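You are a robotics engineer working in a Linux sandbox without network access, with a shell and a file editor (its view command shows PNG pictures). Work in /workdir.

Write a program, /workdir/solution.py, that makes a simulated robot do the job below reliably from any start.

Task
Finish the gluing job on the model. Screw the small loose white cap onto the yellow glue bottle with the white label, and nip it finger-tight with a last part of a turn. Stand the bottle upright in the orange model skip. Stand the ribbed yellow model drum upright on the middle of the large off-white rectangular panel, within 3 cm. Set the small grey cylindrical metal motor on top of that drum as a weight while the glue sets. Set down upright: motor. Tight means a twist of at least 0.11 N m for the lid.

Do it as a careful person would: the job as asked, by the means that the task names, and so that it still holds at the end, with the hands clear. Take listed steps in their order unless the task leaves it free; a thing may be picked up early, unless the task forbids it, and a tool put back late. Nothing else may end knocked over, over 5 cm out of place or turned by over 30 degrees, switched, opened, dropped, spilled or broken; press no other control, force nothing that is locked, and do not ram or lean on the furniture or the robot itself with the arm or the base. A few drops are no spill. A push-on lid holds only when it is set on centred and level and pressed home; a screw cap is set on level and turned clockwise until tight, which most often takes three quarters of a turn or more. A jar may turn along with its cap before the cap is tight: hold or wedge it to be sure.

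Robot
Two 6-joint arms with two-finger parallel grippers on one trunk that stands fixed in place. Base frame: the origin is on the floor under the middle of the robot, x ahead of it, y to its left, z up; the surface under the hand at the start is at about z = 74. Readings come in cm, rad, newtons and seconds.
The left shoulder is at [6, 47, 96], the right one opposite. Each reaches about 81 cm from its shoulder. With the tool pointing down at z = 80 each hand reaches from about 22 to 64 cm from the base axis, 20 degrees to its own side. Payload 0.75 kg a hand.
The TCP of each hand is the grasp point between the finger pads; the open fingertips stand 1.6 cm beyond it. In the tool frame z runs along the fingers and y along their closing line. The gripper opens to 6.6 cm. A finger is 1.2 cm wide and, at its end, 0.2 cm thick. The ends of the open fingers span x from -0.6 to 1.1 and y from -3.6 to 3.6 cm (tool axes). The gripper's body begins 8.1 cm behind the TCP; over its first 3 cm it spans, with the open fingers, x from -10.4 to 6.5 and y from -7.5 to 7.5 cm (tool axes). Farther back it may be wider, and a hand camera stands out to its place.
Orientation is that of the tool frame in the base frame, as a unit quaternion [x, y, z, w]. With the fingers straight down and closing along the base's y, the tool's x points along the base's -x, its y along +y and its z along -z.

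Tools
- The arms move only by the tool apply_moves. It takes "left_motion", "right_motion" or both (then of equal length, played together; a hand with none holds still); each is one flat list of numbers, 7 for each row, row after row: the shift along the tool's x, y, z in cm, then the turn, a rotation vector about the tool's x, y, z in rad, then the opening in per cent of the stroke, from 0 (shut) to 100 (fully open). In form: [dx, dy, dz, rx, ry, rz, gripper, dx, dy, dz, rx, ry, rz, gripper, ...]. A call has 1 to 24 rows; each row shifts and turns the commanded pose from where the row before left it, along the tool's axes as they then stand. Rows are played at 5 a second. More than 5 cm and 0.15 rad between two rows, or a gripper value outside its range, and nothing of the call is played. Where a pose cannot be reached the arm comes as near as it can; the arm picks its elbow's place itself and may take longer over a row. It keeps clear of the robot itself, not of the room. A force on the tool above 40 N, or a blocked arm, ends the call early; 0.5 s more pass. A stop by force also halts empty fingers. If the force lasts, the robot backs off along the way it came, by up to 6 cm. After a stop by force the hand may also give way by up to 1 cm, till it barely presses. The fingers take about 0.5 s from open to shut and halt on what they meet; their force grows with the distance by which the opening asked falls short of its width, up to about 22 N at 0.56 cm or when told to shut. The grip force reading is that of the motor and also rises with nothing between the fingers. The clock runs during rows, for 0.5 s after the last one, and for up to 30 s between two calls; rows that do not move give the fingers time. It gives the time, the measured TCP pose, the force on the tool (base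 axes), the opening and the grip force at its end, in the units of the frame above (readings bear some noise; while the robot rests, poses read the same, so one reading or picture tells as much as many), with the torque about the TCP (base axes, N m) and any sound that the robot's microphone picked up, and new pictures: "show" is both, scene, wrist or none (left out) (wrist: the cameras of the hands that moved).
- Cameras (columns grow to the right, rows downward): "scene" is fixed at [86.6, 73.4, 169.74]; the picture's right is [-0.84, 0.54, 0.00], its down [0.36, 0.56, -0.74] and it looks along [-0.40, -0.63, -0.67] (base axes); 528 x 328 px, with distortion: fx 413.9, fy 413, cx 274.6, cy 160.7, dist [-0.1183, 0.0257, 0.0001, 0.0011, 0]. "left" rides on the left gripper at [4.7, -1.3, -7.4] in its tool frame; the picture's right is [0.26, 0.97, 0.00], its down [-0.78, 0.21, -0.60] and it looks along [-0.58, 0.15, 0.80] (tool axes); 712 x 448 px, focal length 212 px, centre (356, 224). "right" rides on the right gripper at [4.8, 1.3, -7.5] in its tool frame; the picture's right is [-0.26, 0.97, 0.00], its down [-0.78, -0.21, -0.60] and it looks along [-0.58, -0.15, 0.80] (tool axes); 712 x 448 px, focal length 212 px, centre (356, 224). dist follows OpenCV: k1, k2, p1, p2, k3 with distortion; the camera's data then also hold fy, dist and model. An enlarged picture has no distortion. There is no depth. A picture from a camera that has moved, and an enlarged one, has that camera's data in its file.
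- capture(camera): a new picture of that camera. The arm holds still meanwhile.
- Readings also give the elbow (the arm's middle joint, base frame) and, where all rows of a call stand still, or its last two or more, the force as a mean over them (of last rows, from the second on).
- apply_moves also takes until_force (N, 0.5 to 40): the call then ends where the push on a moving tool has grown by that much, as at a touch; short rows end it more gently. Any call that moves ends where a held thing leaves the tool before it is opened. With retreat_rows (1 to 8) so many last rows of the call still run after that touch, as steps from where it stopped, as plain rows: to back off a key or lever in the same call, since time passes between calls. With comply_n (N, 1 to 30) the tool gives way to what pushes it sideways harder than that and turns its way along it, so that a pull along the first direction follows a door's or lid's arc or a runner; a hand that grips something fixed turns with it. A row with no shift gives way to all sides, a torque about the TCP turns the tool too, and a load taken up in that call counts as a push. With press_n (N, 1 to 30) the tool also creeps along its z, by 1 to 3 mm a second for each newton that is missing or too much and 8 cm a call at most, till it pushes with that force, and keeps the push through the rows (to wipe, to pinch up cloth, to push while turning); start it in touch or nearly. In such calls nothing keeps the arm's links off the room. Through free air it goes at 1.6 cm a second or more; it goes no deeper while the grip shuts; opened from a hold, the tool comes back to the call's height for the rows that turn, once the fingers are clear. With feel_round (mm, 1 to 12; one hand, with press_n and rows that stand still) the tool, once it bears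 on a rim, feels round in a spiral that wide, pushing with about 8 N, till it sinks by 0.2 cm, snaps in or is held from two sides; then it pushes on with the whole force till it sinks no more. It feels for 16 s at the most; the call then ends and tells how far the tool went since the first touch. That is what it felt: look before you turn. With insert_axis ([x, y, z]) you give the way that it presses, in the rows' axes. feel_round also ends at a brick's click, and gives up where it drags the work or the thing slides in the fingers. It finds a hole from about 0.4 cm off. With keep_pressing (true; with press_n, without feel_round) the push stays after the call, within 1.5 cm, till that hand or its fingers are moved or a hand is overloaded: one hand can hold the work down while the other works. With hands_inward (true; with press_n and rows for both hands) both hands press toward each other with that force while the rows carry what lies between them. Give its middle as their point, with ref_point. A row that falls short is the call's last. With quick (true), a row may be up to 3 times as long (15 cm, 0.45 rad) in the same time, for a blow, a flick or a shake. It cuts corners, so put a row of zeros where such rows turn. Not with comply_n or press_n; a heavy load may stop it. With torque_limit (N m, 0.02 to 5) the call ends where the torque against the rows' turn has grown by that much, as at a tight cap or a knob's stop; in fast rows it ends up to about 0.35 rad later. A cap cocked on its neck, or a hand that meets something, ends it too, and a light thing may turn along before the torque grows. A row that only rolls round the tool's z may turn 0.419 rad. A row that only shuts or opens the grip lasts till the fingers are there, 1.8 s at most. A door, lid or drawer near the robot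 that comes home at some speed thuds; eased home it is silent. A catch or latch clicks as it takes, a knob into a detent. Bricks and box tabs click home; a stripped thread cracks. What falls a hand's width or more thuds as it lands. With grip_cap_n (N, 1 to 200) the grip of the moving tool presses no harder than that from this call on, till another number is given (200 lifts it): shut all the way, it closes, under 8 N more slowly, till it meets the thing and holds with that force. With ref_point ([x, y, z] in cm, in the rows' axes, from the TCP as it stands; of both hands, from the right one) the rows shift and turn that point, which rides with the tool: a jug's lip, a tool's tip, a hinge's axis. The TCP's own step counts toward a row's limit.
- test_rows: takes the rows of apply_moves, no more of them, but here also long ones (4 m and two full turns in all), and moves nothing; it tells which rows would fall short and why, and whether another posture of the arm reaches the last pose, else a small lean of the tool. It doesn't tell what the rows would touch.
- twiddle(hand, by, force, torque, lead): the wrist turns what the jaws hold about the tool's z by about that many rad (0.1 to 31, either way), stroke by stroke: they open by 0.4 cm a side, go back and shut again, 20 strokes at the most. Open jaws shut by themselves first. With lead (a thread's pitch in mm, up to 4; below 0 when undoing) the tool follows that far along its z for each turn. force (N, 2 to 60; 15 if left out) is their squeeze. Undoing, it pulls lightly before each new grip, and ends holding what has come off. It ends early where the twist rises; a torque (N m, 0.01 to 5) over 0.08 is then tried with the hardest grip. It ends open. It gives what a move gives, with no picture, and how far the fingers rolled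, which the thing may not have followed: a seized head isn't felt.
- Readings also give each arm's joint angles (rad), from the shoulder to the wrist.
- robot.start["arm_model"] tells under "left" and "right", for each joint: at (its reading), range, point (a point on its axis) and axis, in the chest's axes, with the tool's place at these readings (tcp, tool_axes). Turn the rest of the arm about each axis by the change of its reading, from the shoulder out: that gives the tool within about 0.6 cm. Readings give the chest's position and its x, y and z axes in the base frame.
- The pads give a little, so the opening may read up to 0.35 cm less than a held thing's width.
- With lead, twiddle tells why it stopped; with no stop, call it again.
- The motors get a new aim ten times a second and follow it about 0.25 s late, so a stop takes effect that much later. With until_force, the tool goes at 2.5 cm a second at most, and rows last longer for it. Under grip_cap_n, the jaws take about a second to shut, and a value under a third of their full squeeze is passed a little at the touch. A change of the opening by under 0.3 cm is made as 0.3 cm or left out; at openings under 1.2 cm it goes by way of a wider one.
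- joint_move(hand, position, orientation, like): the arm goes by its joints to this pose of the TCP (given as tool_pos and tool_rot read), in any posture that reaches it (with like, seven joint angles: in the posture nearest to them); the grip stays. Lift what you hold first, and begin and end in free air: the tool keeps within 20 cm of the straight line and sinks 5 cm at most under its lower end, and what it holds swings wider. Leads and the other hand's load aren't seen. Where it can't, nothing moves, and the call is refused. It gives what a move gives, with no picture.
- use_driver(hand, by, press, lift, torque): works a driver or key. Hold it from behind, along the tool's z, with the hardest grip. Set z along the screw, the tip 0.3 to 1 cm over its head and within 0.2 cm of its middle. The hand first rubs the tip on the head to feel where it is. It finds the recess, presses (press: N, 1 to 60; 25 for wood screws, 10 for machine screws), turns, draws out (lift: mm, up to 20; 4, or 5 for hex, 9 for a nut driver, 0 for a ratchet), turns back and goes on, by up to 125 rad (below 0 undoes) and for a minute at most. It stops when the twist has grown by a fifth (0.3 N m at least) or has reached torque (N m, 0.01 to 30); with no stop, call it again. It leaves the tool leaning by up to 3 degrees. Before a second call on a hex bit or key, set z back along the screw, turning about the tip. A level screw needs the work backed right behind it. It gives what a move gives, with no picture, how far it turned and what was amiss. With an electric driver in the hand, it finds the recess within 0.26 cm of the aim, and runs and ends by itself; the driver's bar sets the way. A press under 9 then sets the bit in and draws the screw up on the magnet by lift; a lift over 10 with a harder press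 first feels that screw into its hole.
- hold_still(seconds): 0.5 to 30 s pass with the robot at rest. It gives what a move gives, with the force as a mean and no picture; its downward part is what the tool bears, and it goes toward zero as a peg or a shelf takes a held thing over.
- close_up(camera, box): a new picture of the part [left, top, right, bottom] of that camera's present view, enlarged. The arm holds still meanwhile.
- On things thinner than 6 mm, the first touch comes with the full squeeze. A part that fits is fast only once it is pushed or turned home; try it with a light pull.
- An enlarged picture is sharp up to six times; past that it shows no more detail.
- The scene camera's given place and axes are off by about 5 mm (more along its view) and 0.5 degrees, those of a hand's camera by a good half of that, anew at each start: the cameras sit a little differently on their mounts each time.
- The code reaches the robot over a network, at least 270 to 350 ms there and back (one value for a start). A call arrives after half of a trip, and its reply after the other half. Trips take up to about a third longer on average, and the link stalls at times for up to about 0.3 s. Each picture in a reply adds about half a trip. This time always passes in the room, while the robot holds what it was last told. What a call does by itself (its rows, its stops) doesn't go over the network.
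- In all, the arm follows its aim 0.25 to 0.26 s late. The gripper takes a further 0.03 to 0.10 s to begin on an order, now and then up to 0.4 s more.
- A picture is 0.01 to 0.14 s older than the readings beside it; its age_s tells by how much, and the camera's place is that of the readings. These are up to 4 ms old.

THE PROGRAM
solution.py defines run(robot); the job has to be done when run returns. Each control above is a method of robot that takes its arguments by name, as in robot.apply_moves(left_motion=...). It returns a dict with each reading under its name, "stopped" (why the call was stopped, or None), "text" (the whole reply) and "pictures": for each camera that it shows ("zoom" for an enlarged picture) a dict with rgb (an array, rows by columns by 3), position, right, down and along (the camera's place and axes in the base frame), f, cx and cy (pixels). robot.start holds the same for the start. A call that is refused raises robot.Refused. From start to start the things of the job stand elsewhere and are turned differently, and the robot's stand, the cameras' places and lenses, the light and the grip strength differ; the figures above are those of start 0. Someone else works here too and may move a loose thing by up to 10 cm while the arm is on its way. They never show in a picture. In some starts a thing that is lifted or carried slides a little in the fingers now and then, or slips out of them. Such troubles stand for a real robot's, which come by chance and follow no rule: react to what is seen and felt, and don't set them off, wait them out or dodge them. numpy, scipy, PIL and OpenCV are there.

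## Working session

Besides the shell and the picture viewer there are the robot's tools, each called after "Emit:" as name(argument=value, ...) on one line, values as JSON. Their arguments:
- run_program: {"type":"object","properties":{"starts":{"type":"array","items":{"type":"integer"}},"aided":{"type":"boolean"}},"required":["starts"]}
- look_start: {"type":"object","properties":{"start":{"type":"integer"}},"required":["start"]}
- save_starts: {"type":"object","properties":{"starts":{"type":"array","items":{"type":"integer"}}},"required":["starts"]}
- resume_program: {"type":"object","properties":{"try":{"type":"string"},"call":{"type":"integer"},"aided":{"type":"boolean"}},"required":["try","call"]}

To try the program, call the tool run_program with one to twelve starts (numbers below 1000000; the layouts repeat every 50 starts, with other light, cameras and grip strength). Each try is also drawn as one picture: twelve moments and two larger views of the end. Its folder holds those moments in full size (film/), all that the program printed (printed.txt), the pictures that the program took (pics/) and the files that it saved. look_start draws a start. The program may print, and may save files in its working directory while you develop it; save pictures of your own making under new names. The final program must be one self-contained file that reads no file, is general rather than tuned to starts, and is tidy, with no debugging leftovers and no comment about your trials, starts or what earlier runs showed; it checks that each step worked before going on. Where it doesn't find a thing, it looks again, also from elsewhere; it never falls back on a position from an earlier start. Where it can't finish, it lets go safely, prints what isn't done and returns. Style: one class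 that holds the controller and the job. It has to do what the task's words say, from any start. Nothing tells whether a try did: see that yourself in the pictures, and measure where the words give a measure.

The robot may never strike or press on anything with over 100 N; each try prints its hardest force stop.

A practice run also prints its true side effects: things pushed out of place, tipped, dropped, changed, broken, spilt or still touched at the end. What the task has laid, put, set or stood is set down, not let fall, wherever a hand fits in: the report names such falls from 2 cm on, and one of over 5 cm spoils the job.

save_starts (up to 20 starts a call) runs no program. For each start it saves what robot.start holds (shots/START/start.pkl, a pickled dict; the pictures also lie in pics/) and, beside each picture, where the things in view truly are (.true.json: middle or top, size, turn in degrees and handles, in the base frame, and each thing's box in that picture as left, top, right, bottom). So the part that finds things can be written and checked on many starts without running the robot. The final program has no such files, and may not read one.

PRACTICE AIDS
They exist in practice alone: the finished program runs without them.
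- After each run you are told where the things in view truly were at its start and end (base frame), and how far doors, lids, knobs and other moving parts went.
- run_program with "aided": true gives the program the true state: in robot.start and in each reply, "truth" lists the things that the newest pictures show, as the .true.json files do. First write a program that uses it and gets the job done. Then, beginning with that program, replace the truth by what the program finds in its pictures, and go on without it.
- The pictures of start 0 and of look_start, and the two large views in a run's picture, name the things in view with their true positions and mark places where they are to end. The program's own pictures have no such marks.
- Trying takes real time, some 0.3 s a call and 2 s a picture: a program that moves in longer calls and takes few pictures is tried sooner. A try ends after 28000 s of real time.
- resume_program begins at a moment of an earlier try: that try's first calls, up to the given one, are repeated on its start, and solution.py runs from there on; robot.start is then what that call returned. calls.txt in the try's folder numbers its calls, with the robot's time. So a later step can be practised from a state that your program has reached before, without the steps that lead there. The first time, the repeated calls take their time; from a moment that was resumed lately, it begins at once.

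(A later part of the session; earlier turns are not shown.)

```bash
cd /workdir && cat src/e_plan.py src/g_ctrl.py
```

```text
# ---------------------------------------------------------------------------------------------
# Grasps and free room

def hand_bodies(width):
    """The convex bodies of a hand, each as eight corners in the tool's frame."""
    fingers = [finger[section:section + 2].reshape(-1, 3) for finger in finger_corners(width)
               for section in range(len(finger) - 1)]
    return fingers + [np.array(list(itertools.product(*zip(low, high)))) for low, high in HAND_BOXES]


def hand_points(width):
    """Points all over the surface of a hand, in the tool's frame."""
    points = []
    for corners in hand_bodies(width):
        counts = [int(norm(corners[step] - corners[0]) / 1.8) + 2 for step in (4, 2, 1)]
        parts = np.array(list(itertools.product(*(np.linspace(0, 1, count) for count in counts))))
        parts = parts[(parts % 1 == 0).any(1)][:, None]
        points.append(np.where(list(itertools.product((0, 1), repeat=3)), parts, 1 - parts).prod(2) @ corners)
    return np.vstack(points)


def cells_of(points):
    cells = np.rint((points[..., :2] - MAP_CORNER) / MAP_CELL).astype(int)
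    return np.clip(cells[..., 0], 0, MAP_SHAPE[0] - 1), np.clip(cells[..., 1], 0, MAP_SHAPE[1] - 1)


def height_maps(bodies):
    """How high the convex bodies stand over each cell of the map, widened by each of the MARGINS."""
    maps = [np.full(MAP_SHAPE, BENCH_Z, np.float32) for _ in MARGINS]
    for corners in sorted(bodies, key=lambda corners: corners[:, 2].max()):
        hull = cv2.convexHull(np.rint((corners[:, 1::-1] - MAP_CORNER[::-1]) / MAP_CELL).astype(np.int32))
        for heights, margin in zip(maps, MARGINS):
            cv2.fillConvexPoly(heights, hull, float(corners[:, 2].max()))
            cv2.polylines(heights, [hull], True, float(corners[:, 2].max()), int(2 * margin / MAP_CELL))
    return maps


def headroom(points, heights):
    """The least height of a set of points over a height map."""
    return (points[..., 2] - heights[cells_of(points)]).min(-1)


def bearing(arm, point):
    return math.atan2(*(point - arm.shoulder)[1::-1])


def strain(arm, position, axes):
    """How awkward a pose is for an arm: infinite where it is out of reach or twists the forearm."""
    wrist = position - WRIST_LENGTH * axes[:, 2] - arm.shoulder - arm.error[6:9]
    length = norm(wrist)
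    if not 24 < length < ARM_LENGTH - 1.8:
        return math.inf
    slope = math.asin(wrist[2] / length) - math.acos(length / ARM_LENGTH)
    outward = np.r_[wrist[:2], 0] / norm(wrist[:2])
    bend = axes[:, 2] @ (math.cos(slope) * UP - math.sin(slope) * outward)
    twist = math.atan2(abs(axes[1, 2] * outward[0] - axes[0, 2] * outward[1]), abs(bend) + 0.03)
    return math.inf if twist > 0.9 else 0.5 * twist + ramp(length, 55, 59) + 0.5 * ramp(abs(bend), 0.25, 0.1)


def grasp_pose(grasp, foot):
    """The tool's pose for a grasp of an upright thing. swing turns it away from the arm's own direction."""
    axes = tool_axes(bearing(grasp.arm, foot) + grasp.swing, grasp.lean)
    lowest = ((np.array([0.9, 0, FINGERTIP]) - PAD_POINT) @ axes.T)[2]
    return foot + max(grasp.height, 0.3 - lowest) * UP - axes @ PAD_POINT, axes


def grasp_cost(grasp, foot, ground):
    position, axes = grasp_pose(grasp, foot)
    cost = strain(grasp.arm, position, axes) + 0.4 * abs(grasp.swing)
    if cost < math.inf:
        points = position + hand_points(grasp.width) @ axes.T
        cost += sum(fine for heights, fine in zip(ground, (math.inf, 1.5, 0.4)) if headroom(points, heights) < 0.1)
    return cost


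def best_grasp(arm, thing, lean, foot, ground, height=None):
    """The best way for an arm to hold a thing at this place with this lean; its cost may be infinite."""
    best = None
    for swing in SWINGS:
        if best is not None and best.cost <= 0.4 * abs(swing):
            break
        grasp = SimpleNamespace(arm=arm, lean=lean, swing=swing, height=height or thing.grip_height,
                                width=min(STROKE, 2 * thing.half[0] + 2.4))
        grasp.cost = grasp_cost(grasp, foot, ground)
        if best is None or grasp.cost < best.cost:
            best = grasp
    return best


# ---------------------------------------------------------------------------------------------
# The robot and its job

class Setback(Exception):
    """A step did not work out. The job looks at the bench again and goes on from what it finds."""


class GluingJob:
    def __init__(self, robot):
        self.robot = robot
        self.left, self.right = self.arms = [make_arm(name, robot.start) for name in ("left", "right")]
        self.reading = None
        self.take_readings(robot.start)
        for arm in self.arms:
            view = make_view(robot.start["pictures"][arm.name])
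            position, axes, _ = read_pose(arm, arm.q)
            arm.camera, arm.camera_axes = (view.position - position) @ axes, axes.T @ view.axes
        self.scene_picture = robot.start["pictures"]["scene"]
        self.scene = make_view(self.scene_picture)
        self.bench_map = self.spots = None
        *self.things, self.neck = make_things()
        self.panel, self.skip, self.drum, self.bottle, self.motor, self.cap = self.things
        self.capped = False

    # Moving

    def take_readings(self, reply):
        """Note where the joints stand; the pose readings are finer than those of the joints."""
        self.reading = reply
        for arm in self.arms:
            q = np.array(reply[arm.name + "_joint angles"])[JOINTS]
            position, axes, jacobian = read_pose(arm, q)
            read_axes = Rotation.from_quat(reply[arm.name + "_tool_rot"]).as_matrix()
            weights = np.array([0.1, 0.1, 0.1, 1, 1, 1])
            miss = np.r_[reply[arm.name + "_tool_pos"] - position, turn_vector(read_axes @ axes.T)] * weights
            jacobian = jacobian * weights[:, None]
            q = q + np.linalg.solve(jacobian.T @ jacobian + 0.3 * np.eye(6), jacobian.T @ miss)
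            if arm.q is not None:
                arm.play = arm.play + arm.q - q
            arm.q, arm.width = q, reply[arm.name + "_grip_width"]

    def play_rows(self, arm, rows, aim=None, **options):
        """Play rows of six numbers with the arm's present opening. aim is where they lead the joints, and
        with what lead. Gives why the arm stopped early, or None."""
        percent = float(np.clip(100 * arm.opening / STROKE, 0, 100))
        for first in range(0, len(rows), 24):
            motion = [float(value) for row in rows[first:first + 24] for value in (*row, percent)]
            reply = self.robot.apply_moves(**{arm.name + "_motion": motion}, **options)
            if reply["stopped"]:
                break
        arm.q, arm.play = aim or (arm.q, arm.play)
        self.take_readings(reply)
        if reply["stopped"] or "press_n" in options:
            arm.play = SAG
        return reply["stopped"]

    def follow(self, arm, joint_path, touch=False, **options):
        """Lead the joints along a path; in a short move through free air, learn their friction.
        Gives why the arm stopped early, or None."""
        rows, play, run = rows_along(arm, joint_path)
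        reversed_, short = play * arm.play < -0.5 * arm.band ** 2, np.abs(joint_path - arm.q).max() < 0.25
        stopped = self.play_rows(arm, rows, (joint_path[-1], play), **options)
        if not stopped and not touch:
            shortfall = (joint_path[-1] - arm.q) * np.sign(run) * reversed_ * short
            arm.band = np.clip(arm.band + 0.3 * shortfall, 0.5 * JOINT_PLAY, 1.8 * JOINT_PLAY)
            arm.play = np.where(np.abs(run) > 0.002, np.sign(run) * arm.band, np.clip(arm.play, -arm.band, arm.band))
        return stopped

    def relax(self, arm):
        """Take the push off a hand that bears on something."""
        (position, axes, _), (goal, goal_axes, _) = read_pose(arm, arm.q + arm.play), read_pose(arm, arm.q)
        row = np.r_[(goal - position) @ axes, turn_vector(axes.T @ goal_axes)] / 2
        self.play_rows(arm, [row, row], (arm.q, np.zeros(6)))

    def roll(self, arm, angle, step, **options):
        """Turn the last joint alone. Gives why it stopped early, or None."""
        count = math.ceil(abs(angle) / step)
        aim = arm.q + [0, 0, 0, 0, 0, angle], arm.play
        return self.play_rows(arm, [[0, 0, 0, 0, 0, angle / count]] * count, aim, **options)

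    def pose(self, arm):
        return true_pose(arm, arm.q)[:2]

    def move(self, arm, *poses, step=2.5, **options):
        """Go straight from pose to pose, with a gentle start and stop."""
        poses = [self.pose(arm), *poses]
        spins = [turn_vector(after[1] @ before[1].T) for before, after in zip(poses, poses[1:])]
        way = np.cumsum([0] + [max(norm(after[0] - before[0]) / step, norm(spin) / 0.1, 1e-3)
                               for before, after, spin in zip(poses, poses[1:], spins)])
        q, path = arm.q, []
        for stop in np.interp(eased(way[-1]) * way[-1], way, np.arange(len(way))):
            leg = min(int(stop), len(spins) - 1)
            (start, axes), end, part = poses[leg], poses[leg + 1][0], stop - leg
            q = solve_joints(arm, start + (end - start) * part, turn(spins[leg] * part) @ axes, q)
            path.append(q)
        stopped = self.follow(arm, path, **options)
        if stopped and "until_force" not in options:
            raise Setback(f"the {arm.name} arm stopped: {stopped}")
        return stopped

    def settle(self, arm, position, axes, tolerance=0.15):
        """Go to a pose nearby, and again while friction leaves the hand short of it."""
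        for _ in range(4):
            now, now_axes = self.pose(arm)
            if norm(now - position) < tolerance and norm(turn_vector(axes @ now_axes.T)[:2]) < 0.02:
                break
            self.move(arm, (position, axes), step=1.5)

    def ground(self, arm, *without, hands=True):
        """Height maps of all that an arm has to keep clear of."""
        bodies = [body for thing in self.things if thing.position is not None and thing is not arm.held
                  and all(thing is not other for other in without) for body in bodies_of(thing)]
        return height_maps(bodies + (self.hand_in_place(self.other(arm)) if hands else []))

    def hand_in_place(self, arm):
        position, axes = self.pose(arm)
        return [position + body @ axes.T for body in hand_bodies(arm.width)]

    def other(self, arm):
        return self.left if arm is self.right else self.right

    def travel(self, arm, position, axes):
        """Bring an empty hand to a pose: up as far as needed, across by the joints, and down."""
        heights, (start, start_axes) = self.ground(arm)[1], self.pose(arm)
        seed = np.r_[-bearing(arm, position), arm.rest[1:3], 0, arm.rest[4], 0]
        for level in BENCH_Z + np.array([8, 12, 16, 20, 25, 30]):
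            ends = [np.r_[place[:2], max(place[2], level)] for place in (start, position)]
            first, last = solve_joints(arm, ends[0], start_axes, arm.q), solve_joints(arm, ends[1], axes, seed)
            length = max(norm(ends[1] - ends[0]) / 3.5, np.abs(last - first).max() / 0.11)
            path = [first + (last - first) * part for part in eased(length)]
            if all(headroom(place + hand_points(STROKE) @ turned.T, heights) > 1.0
                   for place, turned, _ in (true_pose(arm, q) for q in path)):
                break
        if ends[0][2] > start[2]:
            self.move(arm, (ends[0], start_axes))
        stopped = self.follow(arm, path)
        if stopped:
            raise Setback(f"the {arm.name} arm stopped: {stopped}")
        if ends[1][2] > position[2]:
            self.move(arm, (position, axes))

    def park(self, arm):
        position = PARK * [1, arm.side, 1]
        if norm(self.pose(arm)[0] - position) > 3:
            self.travel(arm, position, tool_axes(bearing(arm, position)))

    def set_opening(self, arm, width):
        arm.opening = width
        self.play_rows(arm, [[0] * 6])

    # Looking

    def hand_view(self, arm, picture):
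        position, axes = self.pose(arm)
        view = make_view(picture, axes @ arm.camera_axes, position + axes @ arm.camera)
        for body in hand_bodies(arm.width)[:-len(HAND_BOXES)]:
            blank_out(view.clear, view, position + body @ axes.T, view.f * 0.012)
        return view

    def capture(self, arm):
        return self.hand_view(arm, self.robot.capture(camera=arm.name)["pictures"][arm.name])

    def scene_view(self, points):
        """An enlarged picture from the scene camera that holds these points, without the robot's arms."""
        local = (points - self.scene.position) @ make_view(self.scene_picture).axes
        rays = local[:, :2] / local[:, 2:]
        k1, k2 = self.scene_picture.get("dist", (0, 0))[:2]
        spread = np.minimum((rays ** 2).sum(1, keepdims=True), 1.0)
        pixels = self.scene.f * rays * (1 + k1 * spread + k2 * spread ** 2) + self.scene.centre
        picture = self.robot.close_up(camera="scene", box=zoom_box(pixels, self.scene.size))["pictures"]["zoom"]
        view = make_view(picture, self.scene.axes, self.scene.position)
        for arm in self.arms:
            position, axes = self.pose(arm)
            wrist, elbow = position - WRIST_LENGTH * axes[:, 2], np.array(self.reading[arm.name + "_elbow"])
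            links = [np.vstack([end + 4 * np.vstack([np.eye(3), -np.eye(3)]) for end in (elbow, joint)])
                     for joint in (wrist, arm.shoulder)]
            for body in links + self.hand_in_place(arm):
                blank_out(view.clear, view, body, view.f * 0.002)
        return view

    def scene_views(self):
        return [self.scene_view(on_bench(list(itertools.product(xs, ys)))) for xs, ys in SCENE_TILES]

    def hand_views(self, height):
        """Pictures of the bench from both hands, which then go back to rest."""
        views = []
        for arm in self.arms:
            for x, y, lean in LOOKOUTS:
                self.travel(arm, np.array([x, y * arm.side, height]), tool_axes(0, lean))
                views.append(self.look(arm))
            self.park(arm)
        return views

    def look(self, arm):
        """A picture from a hand, which also corrects what is known of the hand's pose."""
        view = self.capture(arm)
        cov = register(view, self.bench_map, 1.2)
        if cov is not None:
            learn_pose(arm, view, cov)
            position, axes = self.pose(arm)
            view.position, view.axes = position + axes @ arm.camera, axes @ arm.camera_axes
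        return view

    def map_bench(self):
        """Look over the bench with all three cameras and bring them into one frame. Gives the views."""
        shots = []
        for arm in self.arms:
            self.park(arm)
        for arm in self.arms:
            pictures = [self.robot.start["pictures"][arm.name]]
            for x, y, lean in LOOKOUTS:
                self.travel(arm, np.array([x, y * arm.side, LOOKOUT_Z]), tool_axes(0, lean))
                pictures.append(self.robot.capture(camera=arm.name)["pictures"][arm.name])
                shots.append((arm, arm.q, pictures[-1]))
            arm.camera = locate_camera(arm, [make_view(picture) for picture in pictures])
            self.park(arm)
        scene_views = self.scene_views()
        hand_views, now = [], [arm.q for arm in self.arms]
        for arm, arm.q, picture in shots:
            hand_views.append(self.hand_view(arm, picture))
        scene_map = merge_textures([bench_texture(view) for view in scene_views])
        tilt = scene_tilt(self.scene, scene_map, [view for view in hand_views if register(view, scene_map, 4.0) is not None])
        for view in scene_views + [self.scene]:
            view.axes = tilt @ view.axes
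        texture, seen = merge_textures([bench_texture(view) for view in scene_views])
        self.bench_map, matched = (texture, seen / 8), []
        for (arm, arm.q, _), view in zip(shots, hand_views):
            cov = register(view, self.bench_map, 4.0)
            if cov is not None:
                learn_pose(arm, view, cov)
                matched.append(view)
        self.left.q, self.right.q = now
        bare = bare_bench(self.bench_map, matched)
        room, inland = (ndimage.distance_transform_edt(area)[::16, ::16] * MAP_CELL
                        for area in (bare, ndimage.binary_fill_holes(bare)))
        self.spots = map_points(np.argwhere((room > 3.0) & (inland > 4.5)) * 16)
        self.bench_map = merge_textures([self.bench_map] + [bench_texture(view) for view in matched])
        return scene_views + matched

    def footing(self, thing, place):
        """A place at the height of what a thing would stand on there."""
        for support, floor in ((self.panel, self.panel.height), (self.skip, SKIP_FLOOR)):
            if thing.round and support.position is not None:
                if (np.abs((place - support.position) @ support.axes)[:2] < support.half).all():
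                    return on_bench(place, floor)
        return on_bench(place)

    def find(self, thing, views, near=None):
        """Search the views for an upright thing, apart from the others or where the job puts it on one.
        Gives the best fit, or None."""
        def allowed(places):
            result = norm(places[..., :2] - (WORK_MIDDLE if near is None else near)[:2]) < (42 if near is None else 14)
            for other in self.things:
                if other is not thing and thing.round and other.round and other.position is not None:
                    result &= norm(places[..., :2] - other.position[:2]) > other.half[0] + 0.5
            return result
        poses = [(self.footing(thing, place), axes) for place, axes in likely_poses(views, thing, allowed)[:5]]
        if thing.round and self.carrier(thing).position is not None:
            poses.append((self.goal(thing), np.eye(3)))
        fits = [fit_upright(views, thing, *pose) for pose in poses]
        return max((fit for fit in fits if fit.score > FOUND), key=lambda fit: fit.score, default=None)
```

```bash
cd /workdir && cat src/h_job.py src/i_cap.py
```

```text
    def survey(self, views):
        """Find all things: where they were last seen, or else anywhere. Gives those that were not found."""
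        lost = []
        for thing in self.things:
            fit = None if thing.position is None else fit_upright(views, thing, thing.position, thing.axes)
            if fit is not None and fit.score > FOUND:
                thing.position, thing.axes = fit.position, fit.axes
            else:
                thing.position = None
                lost.append(thing)
        for thing in lost:
            fit = self.find(thing, views)
            if fit is not None:
                thing.position, thing.axes = fit.position, fit.axes
        return [thing for thing in lost if thing.position is None]

    def loose_things(self):
        return [thing for thing in self.things if all(thing is not arm.held for arm in self.arms)]

    def watch(self, arm, *needed):
        """Look from a hand and bring up to date how it holds its load and where the things in view stand.
        The needed things have to be seen, and none may have been moved."""
        view = self.look(arm)
        if arm.held is not None:
            self.measure_load(arm, [view])
            for body in bodies_of(arm.held):
                blank_out(view.clear, view, body, 2)
            view.colours = None
        for thing in self.loose_things():
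            wanted = any(thing is other for other in needed)
            fit = fit_upright([view], thing, thing.position, thing.axes)
            if fit.score <= FOUND:
                fit = self.find(thing, [view], thing.position)
            if fit is not None and fit.score > FOUND:
                shift = norm(fit.position - thing.position)
                if wanted or (shift > 1.5 and fit.score > 0.8):
                    thing.position, thing.axes = fit.position, fit.axes
                    if shift > 1.5:
                        raise Setback(f"the {thing.name} has been moved")
            elif wanted:
                raise Setback(f"the {thing.name} is not where it was")

    def measure_load(self, arm, views):
        """Measure how a thing sits between the fingers; it may have slid or swung about the pads."""
        thing, (position, axes) = arm.held, self.pose(arm)
        if arm.width < 2 * thing.half[0] - 0.9:
            raise Setback(f"the {thing.name} has slipped out of the fingers")
        foot, thing_axes = position + axes @ arm.load, axes @ arm.load_axes
        spread = np.zeros((6, 6))
        spread[:3, :3], spread[3:, 3:] = axes * [0.4, 0.1, 0.4], axes * [0.02, 0.08, 0.02]
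        spread[:3, 3:] = np.cross(spread[3:, 3:].T, foot - position - axes @ PAD_POINT).T
        fit = fit_outline(views, thing, foot, thing_axes, spread @ spread.T, 0.6)
        if not fit.score > 0.45:
            raise Setback(f"the {thing.name} does not sit well in the fingers")
        thing.position, thing.axes = fit.position, fit.axes
        arm.load, arm.load_axes = (fit.position - position) @ axes, axes.T @ fit.axes

    # Handling things

    def reach_for(self, thing, grasp):
        """Put the open fingers round a standing thing, and shut them."""
        arm = grasp.arm
        position, axes = grasp_pose(grasp, thing.position)
        hover = (thing.height - grasp.height + 3.5) * UP
        arm.opening = grasp.width
        self.travel(arm, position + hover, axes)
        self.watch(arm, thing)
        position, axes = grasp_pose(grasp, thing.position)
        self.settle(arm, position + hover, axes, 0.4)
        self.move(arm, (position + 0.8 * UP, axes), step=1.5)
        self.watch(arm, thing)
        self.settle(arm, *grasp_pose(grasp, thing.position))
        self.set_opening(arm, 0.0)
        if abs(arm.width - 2 * thing.half[0]) > 0.6:
            raise Setback(f"the fingers have missed the {thing.name}")

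    def pick_up(self, thing, grasp):
        arm = grasp.arm
        self.reach_for(thing, grasp)
        position, axes = self.pose(arm)
        arm.held, arm.grasp = thing, grasp
        arm.load, arm.load_axes = (thing.position - position) @ axes, axes.T @ thing.axes
        arm.load[1] = 0.0
        self.move(arm, (position + (CARRY_HEIGHT + 0.3) * UP, axes), step=1.0, touch=True)
        self.watch(arm)

    def carry_pose(self, grasp, foot, swing):
        """The tool's pose at which its load is upright at a place."""
        arm = grasp.arm
        axes = tool_axes(bearing(arm, foot) + swing, grasp.lean)
        axes = turn(np.cross(axes @ arm.load_axes[:, 2], UP)) @ axes
        return foot - axes @ arm.load, axes

    def carry(self, grasp, goal, *needed):
        """Carry the load to above a goal, round the other things rather than over them, and look on the
        way. goal is a function, as each look may correct it."""
        arm = grasp.arm
        for _ in range(10):
            path = self.carry_path(grasp, goal())
            self.move(arm, *path[:7])
            self.watch(arm, *(needed if len(path) <= 7 else ()))
            if len(path) <= 7:
                return
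        raise Setback(f"the {arm.held.name} did not get to its place")

    def carry_path(self, grasp, goal):
        arm, ground = grasp.arm, self.ground(grasp.arm)
        start, axes = arm.held.position, self.pose(arm)[1]
        swing = wrap(math.atan2(-axes[0, 1], axes[1, 1]) - bearing(arm, start))
        points = np.vstack([hand_points(2 * arm.held.half[0]), arm.load + arm.held.parts[0][::3] @ arm.load_axes.T])
        detours = norm(self.spots - on_bench(start)) + norm(self.spots - on_bench(goal)) - norm((goal - start)[:2])
        best = None
        for via in [(start + goal) / 2, *self.spots[(detours > 0.5) & (detours < 10)][::3]]:
            corners = on_bench([start, via, goal])
            way = np.r_[0, np.cumsum(norm(np.diff(corners, axis=0)) + 1e-6)]
            stops = np.linspace(0, way[-1], int(max(way[-1] / 2, abs(grasp.swing - swing) / 0.15)) + 2)
            feet = np.array([np.interp(stops, way, column) for column in corners.T]).T
            poses = [self.carry_pose(grasp, foot, angle)
                     for foot, angle in zip(feet, np.linspace(swing, grasp.swing, len(feet)))]
            lifts = np.array([CARRY_HEIGHT - headroom(place + points @ turned.T, ground[int(2 < stop < way[-1] - 2)])
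                              for (place, turned), stop in zip(poses, stops)])
            lifts = ndimage.maximum_filter1d(lifts, 3)
            poses = [(place + lift * UP, turned) for (place, turned), lift in zip(poses, lifts)]
            cost = way[-1] * np.mean(1 + 0.1 * lifts ** 2) + 100 * any(strain(arm, *pose) == math.inf for pose in poses)
            if best is None or cost < best[0]:
                best = cost, poses
        return best[1]

    def set_down(self, grasp, foot):
        """Stand the load at a place below it, let go and rise."""
        arm, thing = grasp.arm, grasp.arm.held
        position, axes = self.carry_pose(grasp, foot, grasp.swing)
        self.settle(arm, np.r_[position[:2], self.pose(arm)[0][2]], axes, 0.3)
        self.move(arm, (position + 0.7 * UP, axes), step=1.5)
        self.measure_load(arm, [self.look(arm)])
        position, axes = self.carry_pose(grasp, foot, grasp.swing)
        self.settle(arm, position + 0.6 * UP, axes, 0.2)
        self.move(arm, (position - 0.3 * UP, axes), step=0.6, touch=True)
        position, axes = self.pose(arm)
        thing.position, thing.axes = np.r_[(position + axes @ arm.load)[:2], foot[2]], np.eye(3)
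        self.let_go(arm, grasp.width, thing.height - grasp.height + 3.5)
        self.watch(arm, thing)

    def let_go(self, arm, width, rise):
        position, axes = self.pose(arm)
        arm.held = None
        self.relax(arm)
        self.set_opening(arm, width)
        self.move(arm, (position + rise * UP, axes), step=1.5, touch=True)

    def plan_transfer(self, thing, start, goal, grounds=None):
        """The best pair of grasps, of one arm and one lean, that takes a thing from start to goal."""
        best = SimpleNamespace(cost=math.inf)
        for arm, ground in zip(self.arms, grounds or [self.ground(self.left, thing, hands=False)] * 2):
            for lean in LEANS:
                if 3 * lean >= best.cost:
                    break
                take = best_grasp(arm, thing, lean, start, ground)
                if take.cost + 3 * lean < best.cost:
                    leave = best_grasp(arm, thing, lean, goal, ground)
                    if take.cost + leave.cost + 3 * lean < best.cost:
                        best = SimpleNamespace(cost=take.cost + leave.cost + 3 * lean, take=take, leave=leave)
        return best

    def transfer(self, thing, plan, goal, *needed):
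        self.park(self.other(plan.take.arm))
        self.pick_up(thing, plan.take)
        self.carry(plan.leave, goal, *needed)
        self.set_down(plan.leave, goal())

    def deliver(self, thing):
        """Bring a thing to its goal, or to a place on the way from which another grasp takes it there."""
        start, goal = thing.position, self.goal(thing)
        grounds = [self.ground(self.left, thing, hands=False)] * 2
        best, stop = self.plan_transfer(thing, start, goal, grounds), None
        cost = best.cost
        spots = self.free_spots(thing)[::2]
        detours = 0.03 * (norm(spots - start) + norm(spots - goal) - norm(goal - start))
        for index in np.argsort(detours):
            if RELAY_COST + detours[index] < cost and norm(spots[index] - start) > 3:
                first = self.plan_transfer(thing, start, spots[index], grounds)
                total = RELAY_COST + detours[index] + first.cost
                total += self.plan_transfer(thing, spots[index], goal, grounds).cost if total < cost else 0
                if total < cost:
                    cost, best, stop = total, first, spots[index]
        if cost == math.inf:
            raise Setback(f"there is no room to move the {thing.name}")
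        if stop is None:
            self.transfer(thing, best, lambda: self.goal(thing), self.carrier(thing))
        else:
            self.transfer(thing, best, lambda: stop)

    # Capping

    def plan_capping(self):
        """The best place to cap the bottle at, with the grasps of the hand that holds it and of the hand
        that turns the cap, and the moves that bring bottle and cap to where these hands can take them."""
        bottle, options = self.bottle, []
        for holder in self.arms:
            ground = self.ground(holder, bottle, self.cap, hands=False)
            for site in [bottle.position, *self.free_spots(bottle)]:
                top = site + (NECK_TOP + 1) * UP
                cost = strain(self.other(holder), top, tool_axes(0)) + strain(self.other(holder), top + 4 * UP, tool_axes(0))
                if cost < math.inf:
                    hold = best_grasp(holder, bottle, HOLD_LEAN, site, ground, HOLD_HEIGHT)
                    distance = norm(site - bottle.position)
                    options.append((cost / 2 + hold.cost + 0.02 * distance + RELAY_COST * (distance > 0), site, hold))
        best = SimpleNamespace(cost=math.inf)
        for cost, site, hold in sorted(options, key=lambda option: option[0])[:25]:
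            if cost < best.cost:
                move = None if site is bottle.position else self.plan_transfer(bottle, bottle.position, site)
                cost += 0 if move is None else move.cost / 2
            if cost < best.cost:
                plan = self.plan_cap(site, hold)
                if cost + plan.cost < best.cost:
                    best, best.cost, best.bottle_move = plan, cost + plan.cost, move
        return best

    def plan_cap(self, site, hold):
        """Where the cap has to stand to be taken from straight above while the other hand holds the bottle."""
        cap, capper, home = self.cap, self.other(hold.arm), self.bottle.position
        if self.in_place(cap):
            return SimpleNamespace(cost=0.0, site=site, hold=hold, cap_move=None)
        position, axes = grasp_pose(hold, site)
        self.bottle.position = site
        bodies = [body for thing in self.things if thing is not cap for body in bodies_of(thing)]
        ground = height_maps(bodies + [position + body @ axes.T for body in hand_bodies(hold.width)])
        options = []
        for spot in [cap.position, *self.free_spots(cap)]:
            if norm(spot - site) < 22 or spot is cap.position:
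                take = best_grasp(capper, cap, 0.0, spot, ground)
                options.append((take.cost + 0.03 * norm(spot - site) + RELAY_COST * (spot is not cap.position), spot, take))
        best = SimpleNamespace(cost=math.inf)
        for cost, spot, take in sorted(options, key=lambda option: option[0])[:6]:
            if cost < best.cost:
                move = None if spot is cap.position else self.plan_transfer(cap, cap.position, spot)
                cost += 0 if move is None else move.cost / 2
                if cost < best.cost:
                    best = SimpleNamespace(cost=cost, site=site, hold=hold, spot=spot, take=take, cap_move=move)
        self.bottle.position = home
        return best

    def free_spots(self, thing):
        """Places on the bare bench where a thing can stand well apart from the others."""
        heights = height_maps([body for other in self.loose_things() if other is not thing for body in bodies_of(other)])
        taken = ndimage.distance_transform_edt(heights[0] <= BENCH_Z) * MAP_CELL < thing.half[0] + 1.5
        return self.spots[~taken[cells_of(self.spots)]]

    def hold_bottle(self, grasp):
        """Take the standing bottle from the side. A level hand sees no bench, so it steers by the bottle."""
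        arm, bottle = grasp.arm, self.bottle
        arm.opening = grasp.width
        steep = tool_axes(bearing(arm, bottle.position), 0.6)
        self.travel(arm, bottle.position + 7 * UP - 10 * steep[:, 2], steep)
        self.watch(arm, bottle)
        foot = bottle.position
        position, axes = grasp_pose(grasp, foot)
        self.travel(arm, position + 7 * UP, axes)
        for lift in (3.0, 0.8):
            self.settle(arm, position + lift * UP, axes, 0.4)
            foot = self.find_neck(self.capture(arm), foot, 0.3)
            position, axes = grasp_pose(grasp, foot)
        self.settle(arm, position, axes)
        self.set_opening(arm, 0.0)
        if abs(arm.width - 2 * bottle.half[0]) > 0.6:
            raise Setback("the fingers have missed the bottle")

    def find_neck(self, view, foot, height_doubt):
        """Where a view puts the foot of the bottle, by the yellow part above its label."""
        fit = fit_outline([view], self.neck, foot, np.eye(3), np.diag([0.5, 0.5, height_doubt, 0.01, 0.01, 0]) ** 2, 0.6)
        if not fit.score > 0.4:
            raise Setback("the bottle is not where it was")
        return fit.position

    def capping_grasp(self, hold):
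        """The grasp of the cap on the neck, rolled so that its strokes keep clear of the holding hand."""
        arm, foot = self.other(hold.arm), self.bottle.position
        swing = wrap(bearing(hold.arm, foot) + hold.swing - bearing(arm, foot))
        limit = arm.limits[5, 1] - FREE_ROLL - 0.05
        return SimpleNamespace(arm=arm, lean=0.0, swing=np.clip(swing, -limit, limit) + FREE_ROLL, width=3.4)

    def set_cap_on(self, grasp):
        """Centre the cap just over the neck, feel it down onto the thread and leave it there."""
        arm = grasp.arm

        def over_neck(gap):
            return self.carry_pose(grasp, self.bottle.position + (NECK_TOP + gap) * UP, grasp.swing)
        for attempt in range(12):
            self.move(arm, over_neck(0.4), step=0.6)
            self.watch(arm, self.bottle)
            if norm((self.cap.position - self.bottle.position)[:2]) < 0.18 + 0.02 * attempt:
                self.play_rows(arm, [[0] * 6] * 3, press_n=8, feel_round=4)
                position, axes = self.pose(arm)
                if (position + axes @ arm.load - self.bottle.position)[2] < NECK_TOP - 0.5 * CAP_DEPTH:
                    arm.held, self.cap.position, self.cap.axes = None, self.goal(self.cap), np.eye(3)
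                    return
            self.move(arm, over_neck(1.3), step=0.8, touch=True)
        raise Setback("the cap did not go onto the neck")

    def stroke_start(self, grasp):
        foot = self.bottle.position
        return foot + (NECK_TOP - 0.7 + FINGERTIP) * UP, tool_axes(bearing(grasp.arm, foot) + grasp.swing)

    def tighten(self, grasp):
        """Turn the cap clockwise, stroke by stroke, till its twist stops the wrist; then nip it."""
        arm, start = grasp.arm, self.stroke_start(grasp)
        for _ in range(14):
            self.relax(arm)
            self.set_opening(arm, grasp.width)
            self.roll(arm, turn_vector(self.pose(arm)[1].T @ start[1])[2], 0.3)
            self.settle(arm, *start, tolerance=0.3)
            self.set_opening(arm, 0.0)
            if abs(arm.width - 2 * self.cap.half[0]) > 0.4:
                raise Setback("the cap has left the neck")
            if self.roll(arm, 2 * FREE_ROLL, 0.1, torque_limit=STOP_TORQUE) or self.twist(arm) > NIP_TORQUE:
                for _ in range(6):
                    self.roll(arm, 0.05, 0.05)
                    if self.twist(arm) > NIP_TORQUE and self.twist(arm, fresh=True) > NIP_TORQUE:
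                        return
        raise Setback("the cap does not get tight")

    def twist(self, arm, fresh=False):
        """The torque against a clockwise turn of a hand that points down."""
        if fresh:
            self.take_readings(self.robot.hold_still(seconds=0.5))
        return self.reading[arm.name + "_wrist_torque"][2]

    def cap_bottle(self):
        """Bring bottle and cap to where both hands can work, or if they are there, screw the cap on."""
        bottle, cap = self.bottle, self.cap
        plan = self.plan_capping()
        if plan.cost == math.inf:
            raise Setback("there is no room to cap the bottle")
        if plan.bottle_move is not None:
            return self.transfer(bottle, plan.bottle_move, lambda: plan.site)
        if plan.cap_move is not None:
            return self.transfer(cap, plan.cap_move, lambda: plan.spot)
        holder, grasp = plan.hold.arm, self.capping_grasp(plan.hold)
        self.park(grasp.arm)
        self.hold_bottle(plan.hold)
        if self.in_place(cap):
            grasp.arm.opening = grasp.width
            position, axes = self.stroke_start(grasp)
            self.travel(grasp.arm, position + 3 * UP, axes)
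            self.watch(grasp.arm, bottle)
        else:
            self.pick_up(cap, plan.take)
            self.carry(grasp, lambda: bottle.position + NECK_TOP * UP, bottle)
            self.set_cap_on(grasp)
        self.tighten(grasp)
        self.capped, self.things = True, self.things[:-1]
        bottle.parts[1] = cap.parts[0] + (NECK_TOP - CAP_DEPTH - 0.3) * UP
        bottle.height = bottle.parts[1][:, 2].max()
        self.let_go(grasp.arm, grasp.width, 4.0)
        self.park(grasp.arm)
        self.let_go(holder, STROKE, 7.0)
        self.park(holder)
```

```bash
cd /workdir && cat src/j_main.py dev.py ed.py build.sh solution.py loads.py; ls runs
```

```text
    # The job

    def carrier(self, thing):
        """What a thing is to end on or in."""
        return {"cap": self.bottle, "bottle": self.skip, "drum": self.panel, "motor": self.drum}[thing.name]

    def goal(self, thing):
        carrier = self.carrier(thing)
        height = {"cap": NECK_TOP - CAP_DEPTH, "bottle": SKIP_FLOOR}.get(thing.name, carrier.height)
        return carrier.position + height * UP

    def in_place(self, thing):
        if thing.position is None or self.carrier(thing).position is None:
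            return False
        offset = thing.position - self.goal(thing)
        return abs(offset[2]) < 0.5 and norm(offset) < (1.0 if self.carrier(thing).round else 2.0)

    def open_steps(self):
        """What is not done yet, in its order."""
        steps = [(self.capped, "screw the cap on", self.cap_bottle)]
        steps += [(self.in_place(thing), f"stand the {thing.name} on the {self.carrier(thing).name}",
                   functools.partial(self.deliver, thing)) for thing in (self.bottle, self.drum, self.motor)]
        return [(words, step) for done, words, step in steps if not done]

    def take_stock(self):
        """Find all things from the scene camera; look from the hands as well while any is missing."""
        views = self.scene_views()
        lost = self.survey(views)
        for height in (LOOKOUT_Z, LOOKOUT_Z - 7):
            if lost:
                close = self.hand_views(height)
                lost = self.survey(views + close) and self.survey(close)
        if lost:
            raise Setback("not found: " + ", ".join(thing.name for thing in lost))

    def put_aside(self, arm):
        """Stand the load on the nearest free place."""
        thing, ground = arm.held, self.ground(arm)
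        spots = self.free_spots(thing)
        for spot in spots[np.argsort(norm(spots - thing.position))]:
            grasp = best_grasp(arm, thing, arm.grasp.lean, spot, ground)
            if grasp.cost < 1.5:
                self.carry(grasp, lambda: spot)
                return self.set_down(grasp, spot)

    def clear_hands(self):
        """Stand down what a hand still holds, and bring both hands to rest, the upper one first."""
        for arm in sorted(self.arms, key=lambda arm: -self.pose(arm)[0][2]):
            if arm.held is not None and arm.width > 2 * arm.held.half[0] - 0.9:
                self.put_aside(arm)
            if arm.opening == 0:
                self.let_go(arm, min(STROKE, arm.width + 2.4), 5.0)
            self.park(arm)

    def run(self):
        known = not self.survey(self.map_bench())
        for _ in range(12):
            try:
                if known:
                    for _ in range(12):
                        for _, step in self.open_steps()[:1]:
                            step()
                self.clear_hands()
                self.take_stock()
                if not self.open_steps():
                    return
                known = True
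            except Setback as setback:
                print("Setback:", setback)
                known = False
        print("Not done:", "; ".join(words for words, _ in self.open_steps()))


def run(robot):
    GluingJob(robot).run()
import sys,pickle,time; sys.path.insert(0,'/workdir')
import job
from job import *
np.set_printoptions(precision=2,suppress=True,linewidth=170)
NAMES={'bottle':'glue bottle','cap':'lid','drum':'yellow model drum','motor':'drive motor','panel':'spare floor panel','skip':'model skip'}
LAST=[]
def dump_last(name='last.pkl'):
    pickle.dump(LAST,open(name,'wb')); a,f=LAST[-1]; print('last fit',a[1].name,a[2],f.position,f.score); overlay(a[0][0],[(a[1],f.position,f.axes)],'last.png')
class Spy:
    """passes calls on, keeps the truth and a log"""
    def __init__(s,robot):
        s.r=robot; s.start=robot.start; s.Refused=robot.Refused; s.truth={}; s.n=0; s.keep(robot.start)
    def keep(s,r):
        for t in r.get('truth',None) or []:
            o=s.truth.get(t['name'])
            if o and t['name'] in NAMES.values() and (norm(np.subtract(o['centre'],t['centre']))>1 or abs(o['tilt']-t['tilt'])>4): print('      truth',s.n,t['name'],o['centre'],'>',t['centre'],'tilt',t['tilt'])
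            s.truth[t['name']]=t
    def __getattr__(s,name):
        f=getattr(s.r,name)
        def g(**k):
            r=f(**k); s.n+=1; s.keep(r); s.last=r
            if r.get('stopped') or r.get('sound') or 'sound' in r['text']: print('      call',s.n,name,'STOP',r.get('stopped'),[l for l in r['text'].split('\n') if 'sound' in l or 'heard' in l])
            return r
        return g
def overlay(v,items,name):
    im=v.rgb.copy(); k=2 if im.shape[1]<600 else 1.5
    im[v.clear==0]=im[v.clear==0]//2+np.array([0,0,40],np.uint8)
    im=cv2.resize(im,None,fx=k,fy=k,interpolation=cv2.INTER_CUBIC)
    for th,pos,ax in items:
        pts,n=outline(v,th,pos,ax,120)
        for p in (project(v,pos+pts@ax.T)+0.5)*k-0.5: cv2.circle(im,(int(round(p[0])),int(round(p[1]))),1,(255,0,255),-1)
    cv2.imwrite(name,im[...,::-1])
def where(J,arm): 
    p,a=J.pose(arm); return '%s %s z%s'%(arm.name,p,a[:,2])
def save(J,name):
    r=J.robot; J.robot=None; pickle.dump(J,open(name,'wb')); J.robot=r; print('saved',name,'at call',r.n)
def load(robot,name):
    J=pickle.load(open(name,'rb')); J.robot=Spy(robot)
    for t,n in zip(J.things+[J.neck],make_things()):
        vars(t).update({k:v for k,v in vars(n).items() if k not in('position','axes') and not(k in vars(t) and t.name=='bottle' and getattr(J,'capped',0))})
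    return J
def trace(J,pics=True):
    """print what the looks give and save overlays"""
    R=J.robot; cls=type(J); st={'i':0}
    if getattr(cls,'_traced',False): return
    cls._traced=True
    look0=cls.look; reg0=job.register; fit0=job.fit_outline
    def look(self,arm):
        b=self.pose(arm); s=arm.seen_at; v=look0(self,arm); st['v']=v; st['i']+=1; st['items']=[]; a=self.pose(arm)
        print('  look',st['i'],'call',self.robot.n,arm.name,a[0],'REG FAILED' if arm.seen_at is s else 'shift %s %.1fdeg'%(a[0]-b[0],np.degrees(norm(turn_vector(a[1]@b[1].T)))))
        return v
    ml0=cls.measure_load
    def measure_load(self,arm,views):
        l=arm.load.copy(); th=arm.held
        try: ml0(self,arm,views)
        finally:
            if pics: overlay(views[0],[(th,th.position,th.axes)],'o%02d_load.png'%st['i'])
        t=self.robot.truth.get(NAMES[th.name],{})
        print('    load',th.name,arm.load,'d',arm.load-l,'tilt',np.degrees(np.cross(UP,th.axes[:,2]))[:2],'z %.2f'%th.position[2],'true',t.get('foot_top_z'),t.get('tilt'),'score %.2f'%st['fit'].score,'w',arm.width)
    def fit_outline(*a):
        st['fit']=fit0(*a); LAST[:]=LAST[-5:]+[(a,st['fit'])]; return st['fit']
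    job.fit_outline=fit_outline
    w0=cls.watch
    def watch(self,arm,*needed):
        old={t.name:t.position.copy() for t in self.loose_things()}; m=None
        try: m=w0(self,arm,*needed)
        finally:
            if pics: overlay(st['v'],[(t,t.position,t.axes) for t in self.things if t.position is not None],'o%02d.png'%st['i'])
            for t in self.loose_things():
                if norm(t.position-old[t.name])>0: print('    seen',t.name,t.position,'d',(t.position-old[t.name])[:2],'true',self.robot.truth.get(NAMES[t.name],{}).get('centre'))
        return m
    fn0=cls.find_neck
    def find_neck(self,view,foot,*a):
        try: return fn0(self,view,foot,*a)
        finally:
            f=st['fit']; st['i']+=1; print('    neck call',self.robot.n,f.position,'d',f.position-foot,'score %.2f'%f.score,'cam',view.position)
            if pics: overlay(view,[(self.neck,f.position,f.axes)],'o%02d_neck.png'%st['i'])
    cls.find_neck=find_neck
    cls.look,cls.measure_load,cls.watch=look,measure_load,watch
def handpic(J,name,pts):
    v=J.scene_view(pts); im=cv2.resize(v.rgb,None,fx=2,fy=2,interpolation=cv2.INTER_CUBIC)
    for H in J.arms:
        p,a=J.pose(H)
        for b in hand_bodies(H.width): cv2.polylines(im,[cv2.convexHull((project(v,p+b@a.T)*2+.5).astype(np.int32))],True,(0,255,255))
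    cv2.imwrite(name,im[...,::-1])

def tr(R,n):
    t=R.truth[NAMES[n]]; return '%s %s z%s yaw %s tilt %s %s'%(n,t['centre'][:2],t['foot_top_z'],t['yaw'],t['tilt'],{k:v for k,v in t.items() if k not in('name','centre','size','yaw','tilt','foot_top_z','box')} or '')
def say(r): print('   >>',' | '.join(l for l in r['text'].split('\n') if not l.startswith(('left_','right_','chest','time_s','truth')))[:500])
def devrun(robot,pics=False,J=None):
    import io,contextlib,traceback
    R=Spy(robot) if J is None else J.robot; J=J or GluingJob(R); trace(J,pics); cls=type(J); brief=[]
    def wrapm(name,sv=False):
        f=getattr(cls,name)
        def g(self,*a,**k):
            if sv: save(self,'J%03d.pkl'%self.robot.n)
            d=' '.join(getattr(x,'name','') for x in a); print('==',name,d,'call',self.robot.n,'t',self.reading['time_s'])
            if name=='transfer':
                p=a[1]; s='%s %s l%d c%.1f %s>%s'%(a[0].name,p.take.arm.name[0],np.degrees(p.take.lean),p.cost,a[0].position[:2].round(),a[2]()[:2].round()); print('  ',s); brief.append(s)
            try: r=f(self,*a,**k)
            except Setback as e:
                if not getattr(e,'seen',0):
                    e.seen=1; brief.append('!! %s @%d: %s'%(name,self.robot.n,e)); print(brief[-1]); traceback.print_exc(file=sys.stdout)
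                    pickle.dump(LAST,open('last%03d.pkl'%self.robot.n,'wb'))
                raise
            if name in('set_cap_on','tighten','take_stock'): brief.append('%s@%d'%(name,self.robot.n))
            return r
        setattr(cls,name,g)
    for n in('cap_bottle','deliver','clear_hands','take_stock'): wrapm(n,True)
    for n in('transfer','hold_bottle','pick_up','carry','set_down','set_cap_on','tighten','put_aside'): wrapm(n)
    roll0=cls.roll
    def roll(self,arm,angle,step,**k):
        r=roll0(self,arm,angle,step,**k); c=self.robot.truth.get('lid',{})
        if angle>0: print('    roll %.2f'%angle,'stop' if r else '','T',self.twist(arm),'q6 %.2f'%arm.q[5],'grip',self.reading[arm.name+'_grip_force'],'tip',self.pose(arm)[0]-self.bottle.position-FINGERTIP*UP)
        return r
    cls.roll=roll
    with open('log.txt','w') as f, contextlib.redirect_stdout(f):
        try: J.run() if J.bench_map is None else J.work(False)
        except Exception as e: traceback.print_exc(file=f); brief.append('CRASH %r'%e); save(J,'crash.pkl')
    print(' | '.join(brief)); print('open:',[w for w,_ in J.open_steps()])
def sub(f,a,b):
    f='/workdir/src/'+f; s=open(f).read(); assert s.count(a)==1,(f,a,s.count(a)); open(f,'w').write(s.replace(a,b))
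def between(f,a,b,new):
    f='/workdir/src/'+f; s=open(f).read(); assert s.count(a)==1,(f,a); i=s.index(a); j=s.index(b,i+1) if b else len(s); open(f,'w').write(s[:i]+new+s[j:])
cd /workdir; cat src/[a-z]_*.py > job.py
import sys; sys.path.insert(0,'/workdir')
from dev import *
def run(robot): devrun(robot)
import re,sys,numpy as np
for f in sys.argv[1:]:
    for l in open(f+'/log.txt'):
        m=re.match(r'\s+load (\w+) \[(.*?)\] d \[(.*?)\] tilt \[(.*?)\] z (\S+) true \[(\S+), \S+\] (\d+) score (\S+) w (\S+)',l)
        if m:
            d=np.array(m[3].split(),float); t=np.array(m[4].split(),float)
            if np.abs(d).max()>0.3 or int(m[7])>=3 or abs(float(m[5])-float(m[6]))>0.35 or not float(m[8])>0.6: print(f[-7:],m[1],'d',d,'tilt',t,'true',m[7],'dz %.2f'%(float(m[5])-float(m[6])),'score',m[8],'w',m[9])
003_start0
004_start0
005_start0
005_start1
006_start3
006_start6
007_start6
008_start11
008_start12
008_start14
008_start16
008_start19
008_start2
008_start20
008_start30
008_start31
008_start32
008_start39
008_start4
009_start14
009_start2
010_start14
010_start2
010_start5
011_start14
011_start2
012_start14
012_start2
013_start3
014_start3
015_start3
016_start3
017_start3
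018_start3
019_start3
020_start3
021_start3
022_start3
023_start3
024_start0
024_start1
024_start2
024_start4
024_start5
024_start6
024_start7
024_start8
```

```bash
cd /workdir && ls runs/024_start5 | head -50; grep -v "^  File\|^    [a-z]*\.\|Traceback" runs/024_start5/log.txt | head -90; sed -n 1,5p runs/024_start5/calls.txt
```

```text
J022.pkl
J048.pkl
J062.pkl
J066.pkl
J072.pkl
J087.pkl
J091.pkl
J097.pkl
J112.pkl
J116.pkl
J122.pkl
J137.pkl
J141.pkl
J147.pkl
J162.pkl
J166.pkl
J172.pkl
J187.pkl
J191.pkl
calls.txt
film
film.png
last062.pkl
last087.pkl
last112.pkl
last137.pkl
last162.pkl
last187.pkl
log.txt
pics
printed.txt
solution.py
saved J022.pkl at call 22
== cap_bottle  call 22 t 34.4
== transfer cap   call 22 t 34.4
   cap r l10 c1.8 [49. -3.]>[ 36. -22.]
== pick_up cap  call 22 t 34.4
  look 1 call 25 right [49.05 -3.01 79.63] shift [-0.    0.09 -0.15] 0.2deg
    seen cap [49.3  -3.12 74.  ] d [0.03 0.03] true [49.0, -3.0, 74.8]
  look 2 call 28 right [49.42 -3.09 76.77] shift [-0.02 -0.03 -0.12] 0.1deg
    seen cap [49.3  -3.13 74.  ] d [ 0. -0.] true [49.0, -3.0, 74.8]
      truth 34 lid [49.0, -3.0, 74.9] > [48.9, -3.0, 76.6] tilt 0
  look 3 call 35 right [49.37 -2.98 78.38] shift [0.   0.01 0.04] 0.1deg
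    load cap [ 0.73 -0.02  2.33] d [ 0.05 -0.02 -0.15] tilt [-0.57  0.38] z 75.96 true [75.8, 77.4] 0 score 0.98 w 2.05
== carry   call 35 t 71.9
      truth 36 lid [48.9, -3.0, 76.6] > [40.8, -10.9, 77.5] tilt 1
  look 4 call 37 right [ 41.05 -10.96  79.26] shift [-0.1  -0.13 -0.02] 0.2deg
    load cap [ 0.75 -0.02  2.32] d [ 0.01 -0.   -0.01] tilt [ 0.16 -0.2 ] z 76.84 true [76.7, 78.3] 1 score 0.98 w 2.05
      truth 38 lid [40.7, -10.9, 77.5] > [35.8, -21.4, 76.4] tilt 1
  look 5 call 39 right [ 36.09 -21.69  78.19] shift [-0.05 -0.09 -0.03] 0.2deg
    load cap [ 0.75 -0.02  2.32] d [0. 0. 0.] tilt [ 0.54 -0.04] z 75.76 true [75.6, 77.2] 2 score 0.98 w 2.05
== set_down   call 39 t 79.2
      truth 40 lid [35.8, -21.5, 76.4] > [35.5, -21.9, 74.8] tilt 0
  look 6 call 41 right [ 35.83 -22.14  76.56] shift [ 0.01 -0.   -0.04] 0.1deg
    load cap [ 0.74 -0.02  2.33] d [-0.01 -0.    0.01] tilt [-0.66  0.67] z 74.13 true [74.0, 75.6] 0 score 0.99 w 2.05
  look 7 call 48 right [ 36.51 -21.78  80.78] shift [ 0.01 -0.01  0.11] 0.1deg
    seen cap [ 36.37 -21.9   74.  ] d [0.07 0.04] true [36.2, -21.5, 74.8]
saved J048.pkl at call 48
== cap_bottle  call 48 t 90.3
== hold_bottle  call 50 t 95.4
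  look 8 call 52 left [44.06 -9.49 87.23] shift [-0.23 -0.34 -0.21] 0.3deg
    seen bottle [ 47.45 -13.97  74.  ] d [-0.01  0.04] true [47.2, -13.7, 78.9]
    neck call 55 [ 47.35 -13.88  74.16] d [-0.11  0.09  0.16] score 0.92 cam [41.33 -6.67 79.72]
    neck call 57 [ 47.36 -13.88  74.2 ] d [ 0.01 -0.    0.03] score 0.93 cam [41.21 -6.46 77.57]
!! hold_bottle @62: the fingers have missed the bottle
    try: r=f(self,*a,**k)
           ~^^^^^^^^^^^^^
    raise Setback("the fingers have missed the bottle")
job.Setback: the fingers have missed the bottle
Setback: the fingers have missed the bottle
saved J062.pkl at call 62
== clear_hands  call 62 t 116.3
saved J066.pkl at call 66
== take_stock  call 66 t 125.9
saved J072.pkl at call 72
== cap_bottle  call 72 t 125.9
== hold_bottle  call 72 t 125.9
  look 11 call 74 left [44.04 -9.36 87.15] shift [-0.01 -0.01 -0.  ] 0.0deg
    seen bottle [ 47.72 -14.07  74.  ] d [0.08 0.1 ] true [47.5, -13.8, 78.9]
    neck call 77 [ 47.6  -13.95  74.14] d [-0.11  0.13  0.14] score 0.90 cam [41.49 -6.62 79.43]
    neck call 82 [ 47.59 -13.95  74.17] d [-0.01 -0.01  0.03] score 0.94 cam [41.64 -6.53 77.95]
!! hold_bottle @87: the fingers have missed the bottle
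    try: r=f(self,*a,**k)
           ~^^^^^^^^^^^^^
    raise Setback("the fingers have missed the bottle")
job.Setback: the fingers have missed the bottle
Setback: the fingers have missed the bottle
saved J087.pkl at call 87
== clear_hands  call 87 t 153.7
saved J091.pkl at call 91
== take_stock  call 91 t 163.3
saved J097.pkl at call 97
== cap_bottle  call 97 t 163.3
== hold_bottle  call 97 t 163.3
  look 14 call 99 left [43.81 -9.49 86.92] shift [ 0.05  0.09 -0.05] 0.2deg
    seen bottle [ 47.93 -14.26  74.  ] d [0.06 0.08] true [47.7, -14.0, 78.9]
    neck call 102 [ 47.81 -14.07  74.14] d [-0.12  0.18  0.14] score 0.91 cam [41.64 -6.69 79.34]
    neck call 107 [ 47.85 -14.11  74.12] d [ 0.04 -0.04 -0.02] score 0.91 cam [41.79 -6.71 78.24]
!! hold_bottle @112: the fingers have missed the bottle
    try: r=f(self,*a,**k)
           ~^^^^^^^^^^^^^
    raise Setback("the fingers have missed the bottle")
job.Setback: the fingers have missed the bottle
Setback: the fingers have missed the bottle
saved J112.pkl at call 112
== clear_hands  call 112 t 193.2
saved J116.pkl at call 116
== take_stock  call 116 t 202.8
saved J122.pkl at call 122
== cap_bottle  call 122 t 202.8
== hold_bottle  call 122 t 202.8
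  look 17 call 124 left [44.39 -9.89 87.36] shift [-0.12 -0.15  0.08] 0.4deg
    seen bottle [ 47.81 -14.48  74.  ] d [0.07 0.07] true [47.6, -14.2, 78.9]
    neck call 127 [ 47.69 -14.41  74.18] d [-0.13  0.07  0.18] score 0.86 cam [41.6  -6.95 79.57]
    neck call 132 [ 47.69 -14.44  74.18] d [ 0.   -0.03 -0.  ] score 0.90 cam [41.73 -7.23 78.78]
!! hold_bottle @137: the fingers have missed the bottle
    try: r=f(self,*a,**k)
           ~^^^^^^^^^^^^^
    raise Setback("the fingers have missed the bottle")
job.Setback: the fingers have missed the bottle
Setback: the fingers have missed the bottle
saved J137.pkl at call 137
1 3.6 s apply_moves
2 6.5 s apply_moves
3 9.8 s apply_moves
4 10.1 s capture
5 12.5 s apply_moves
```

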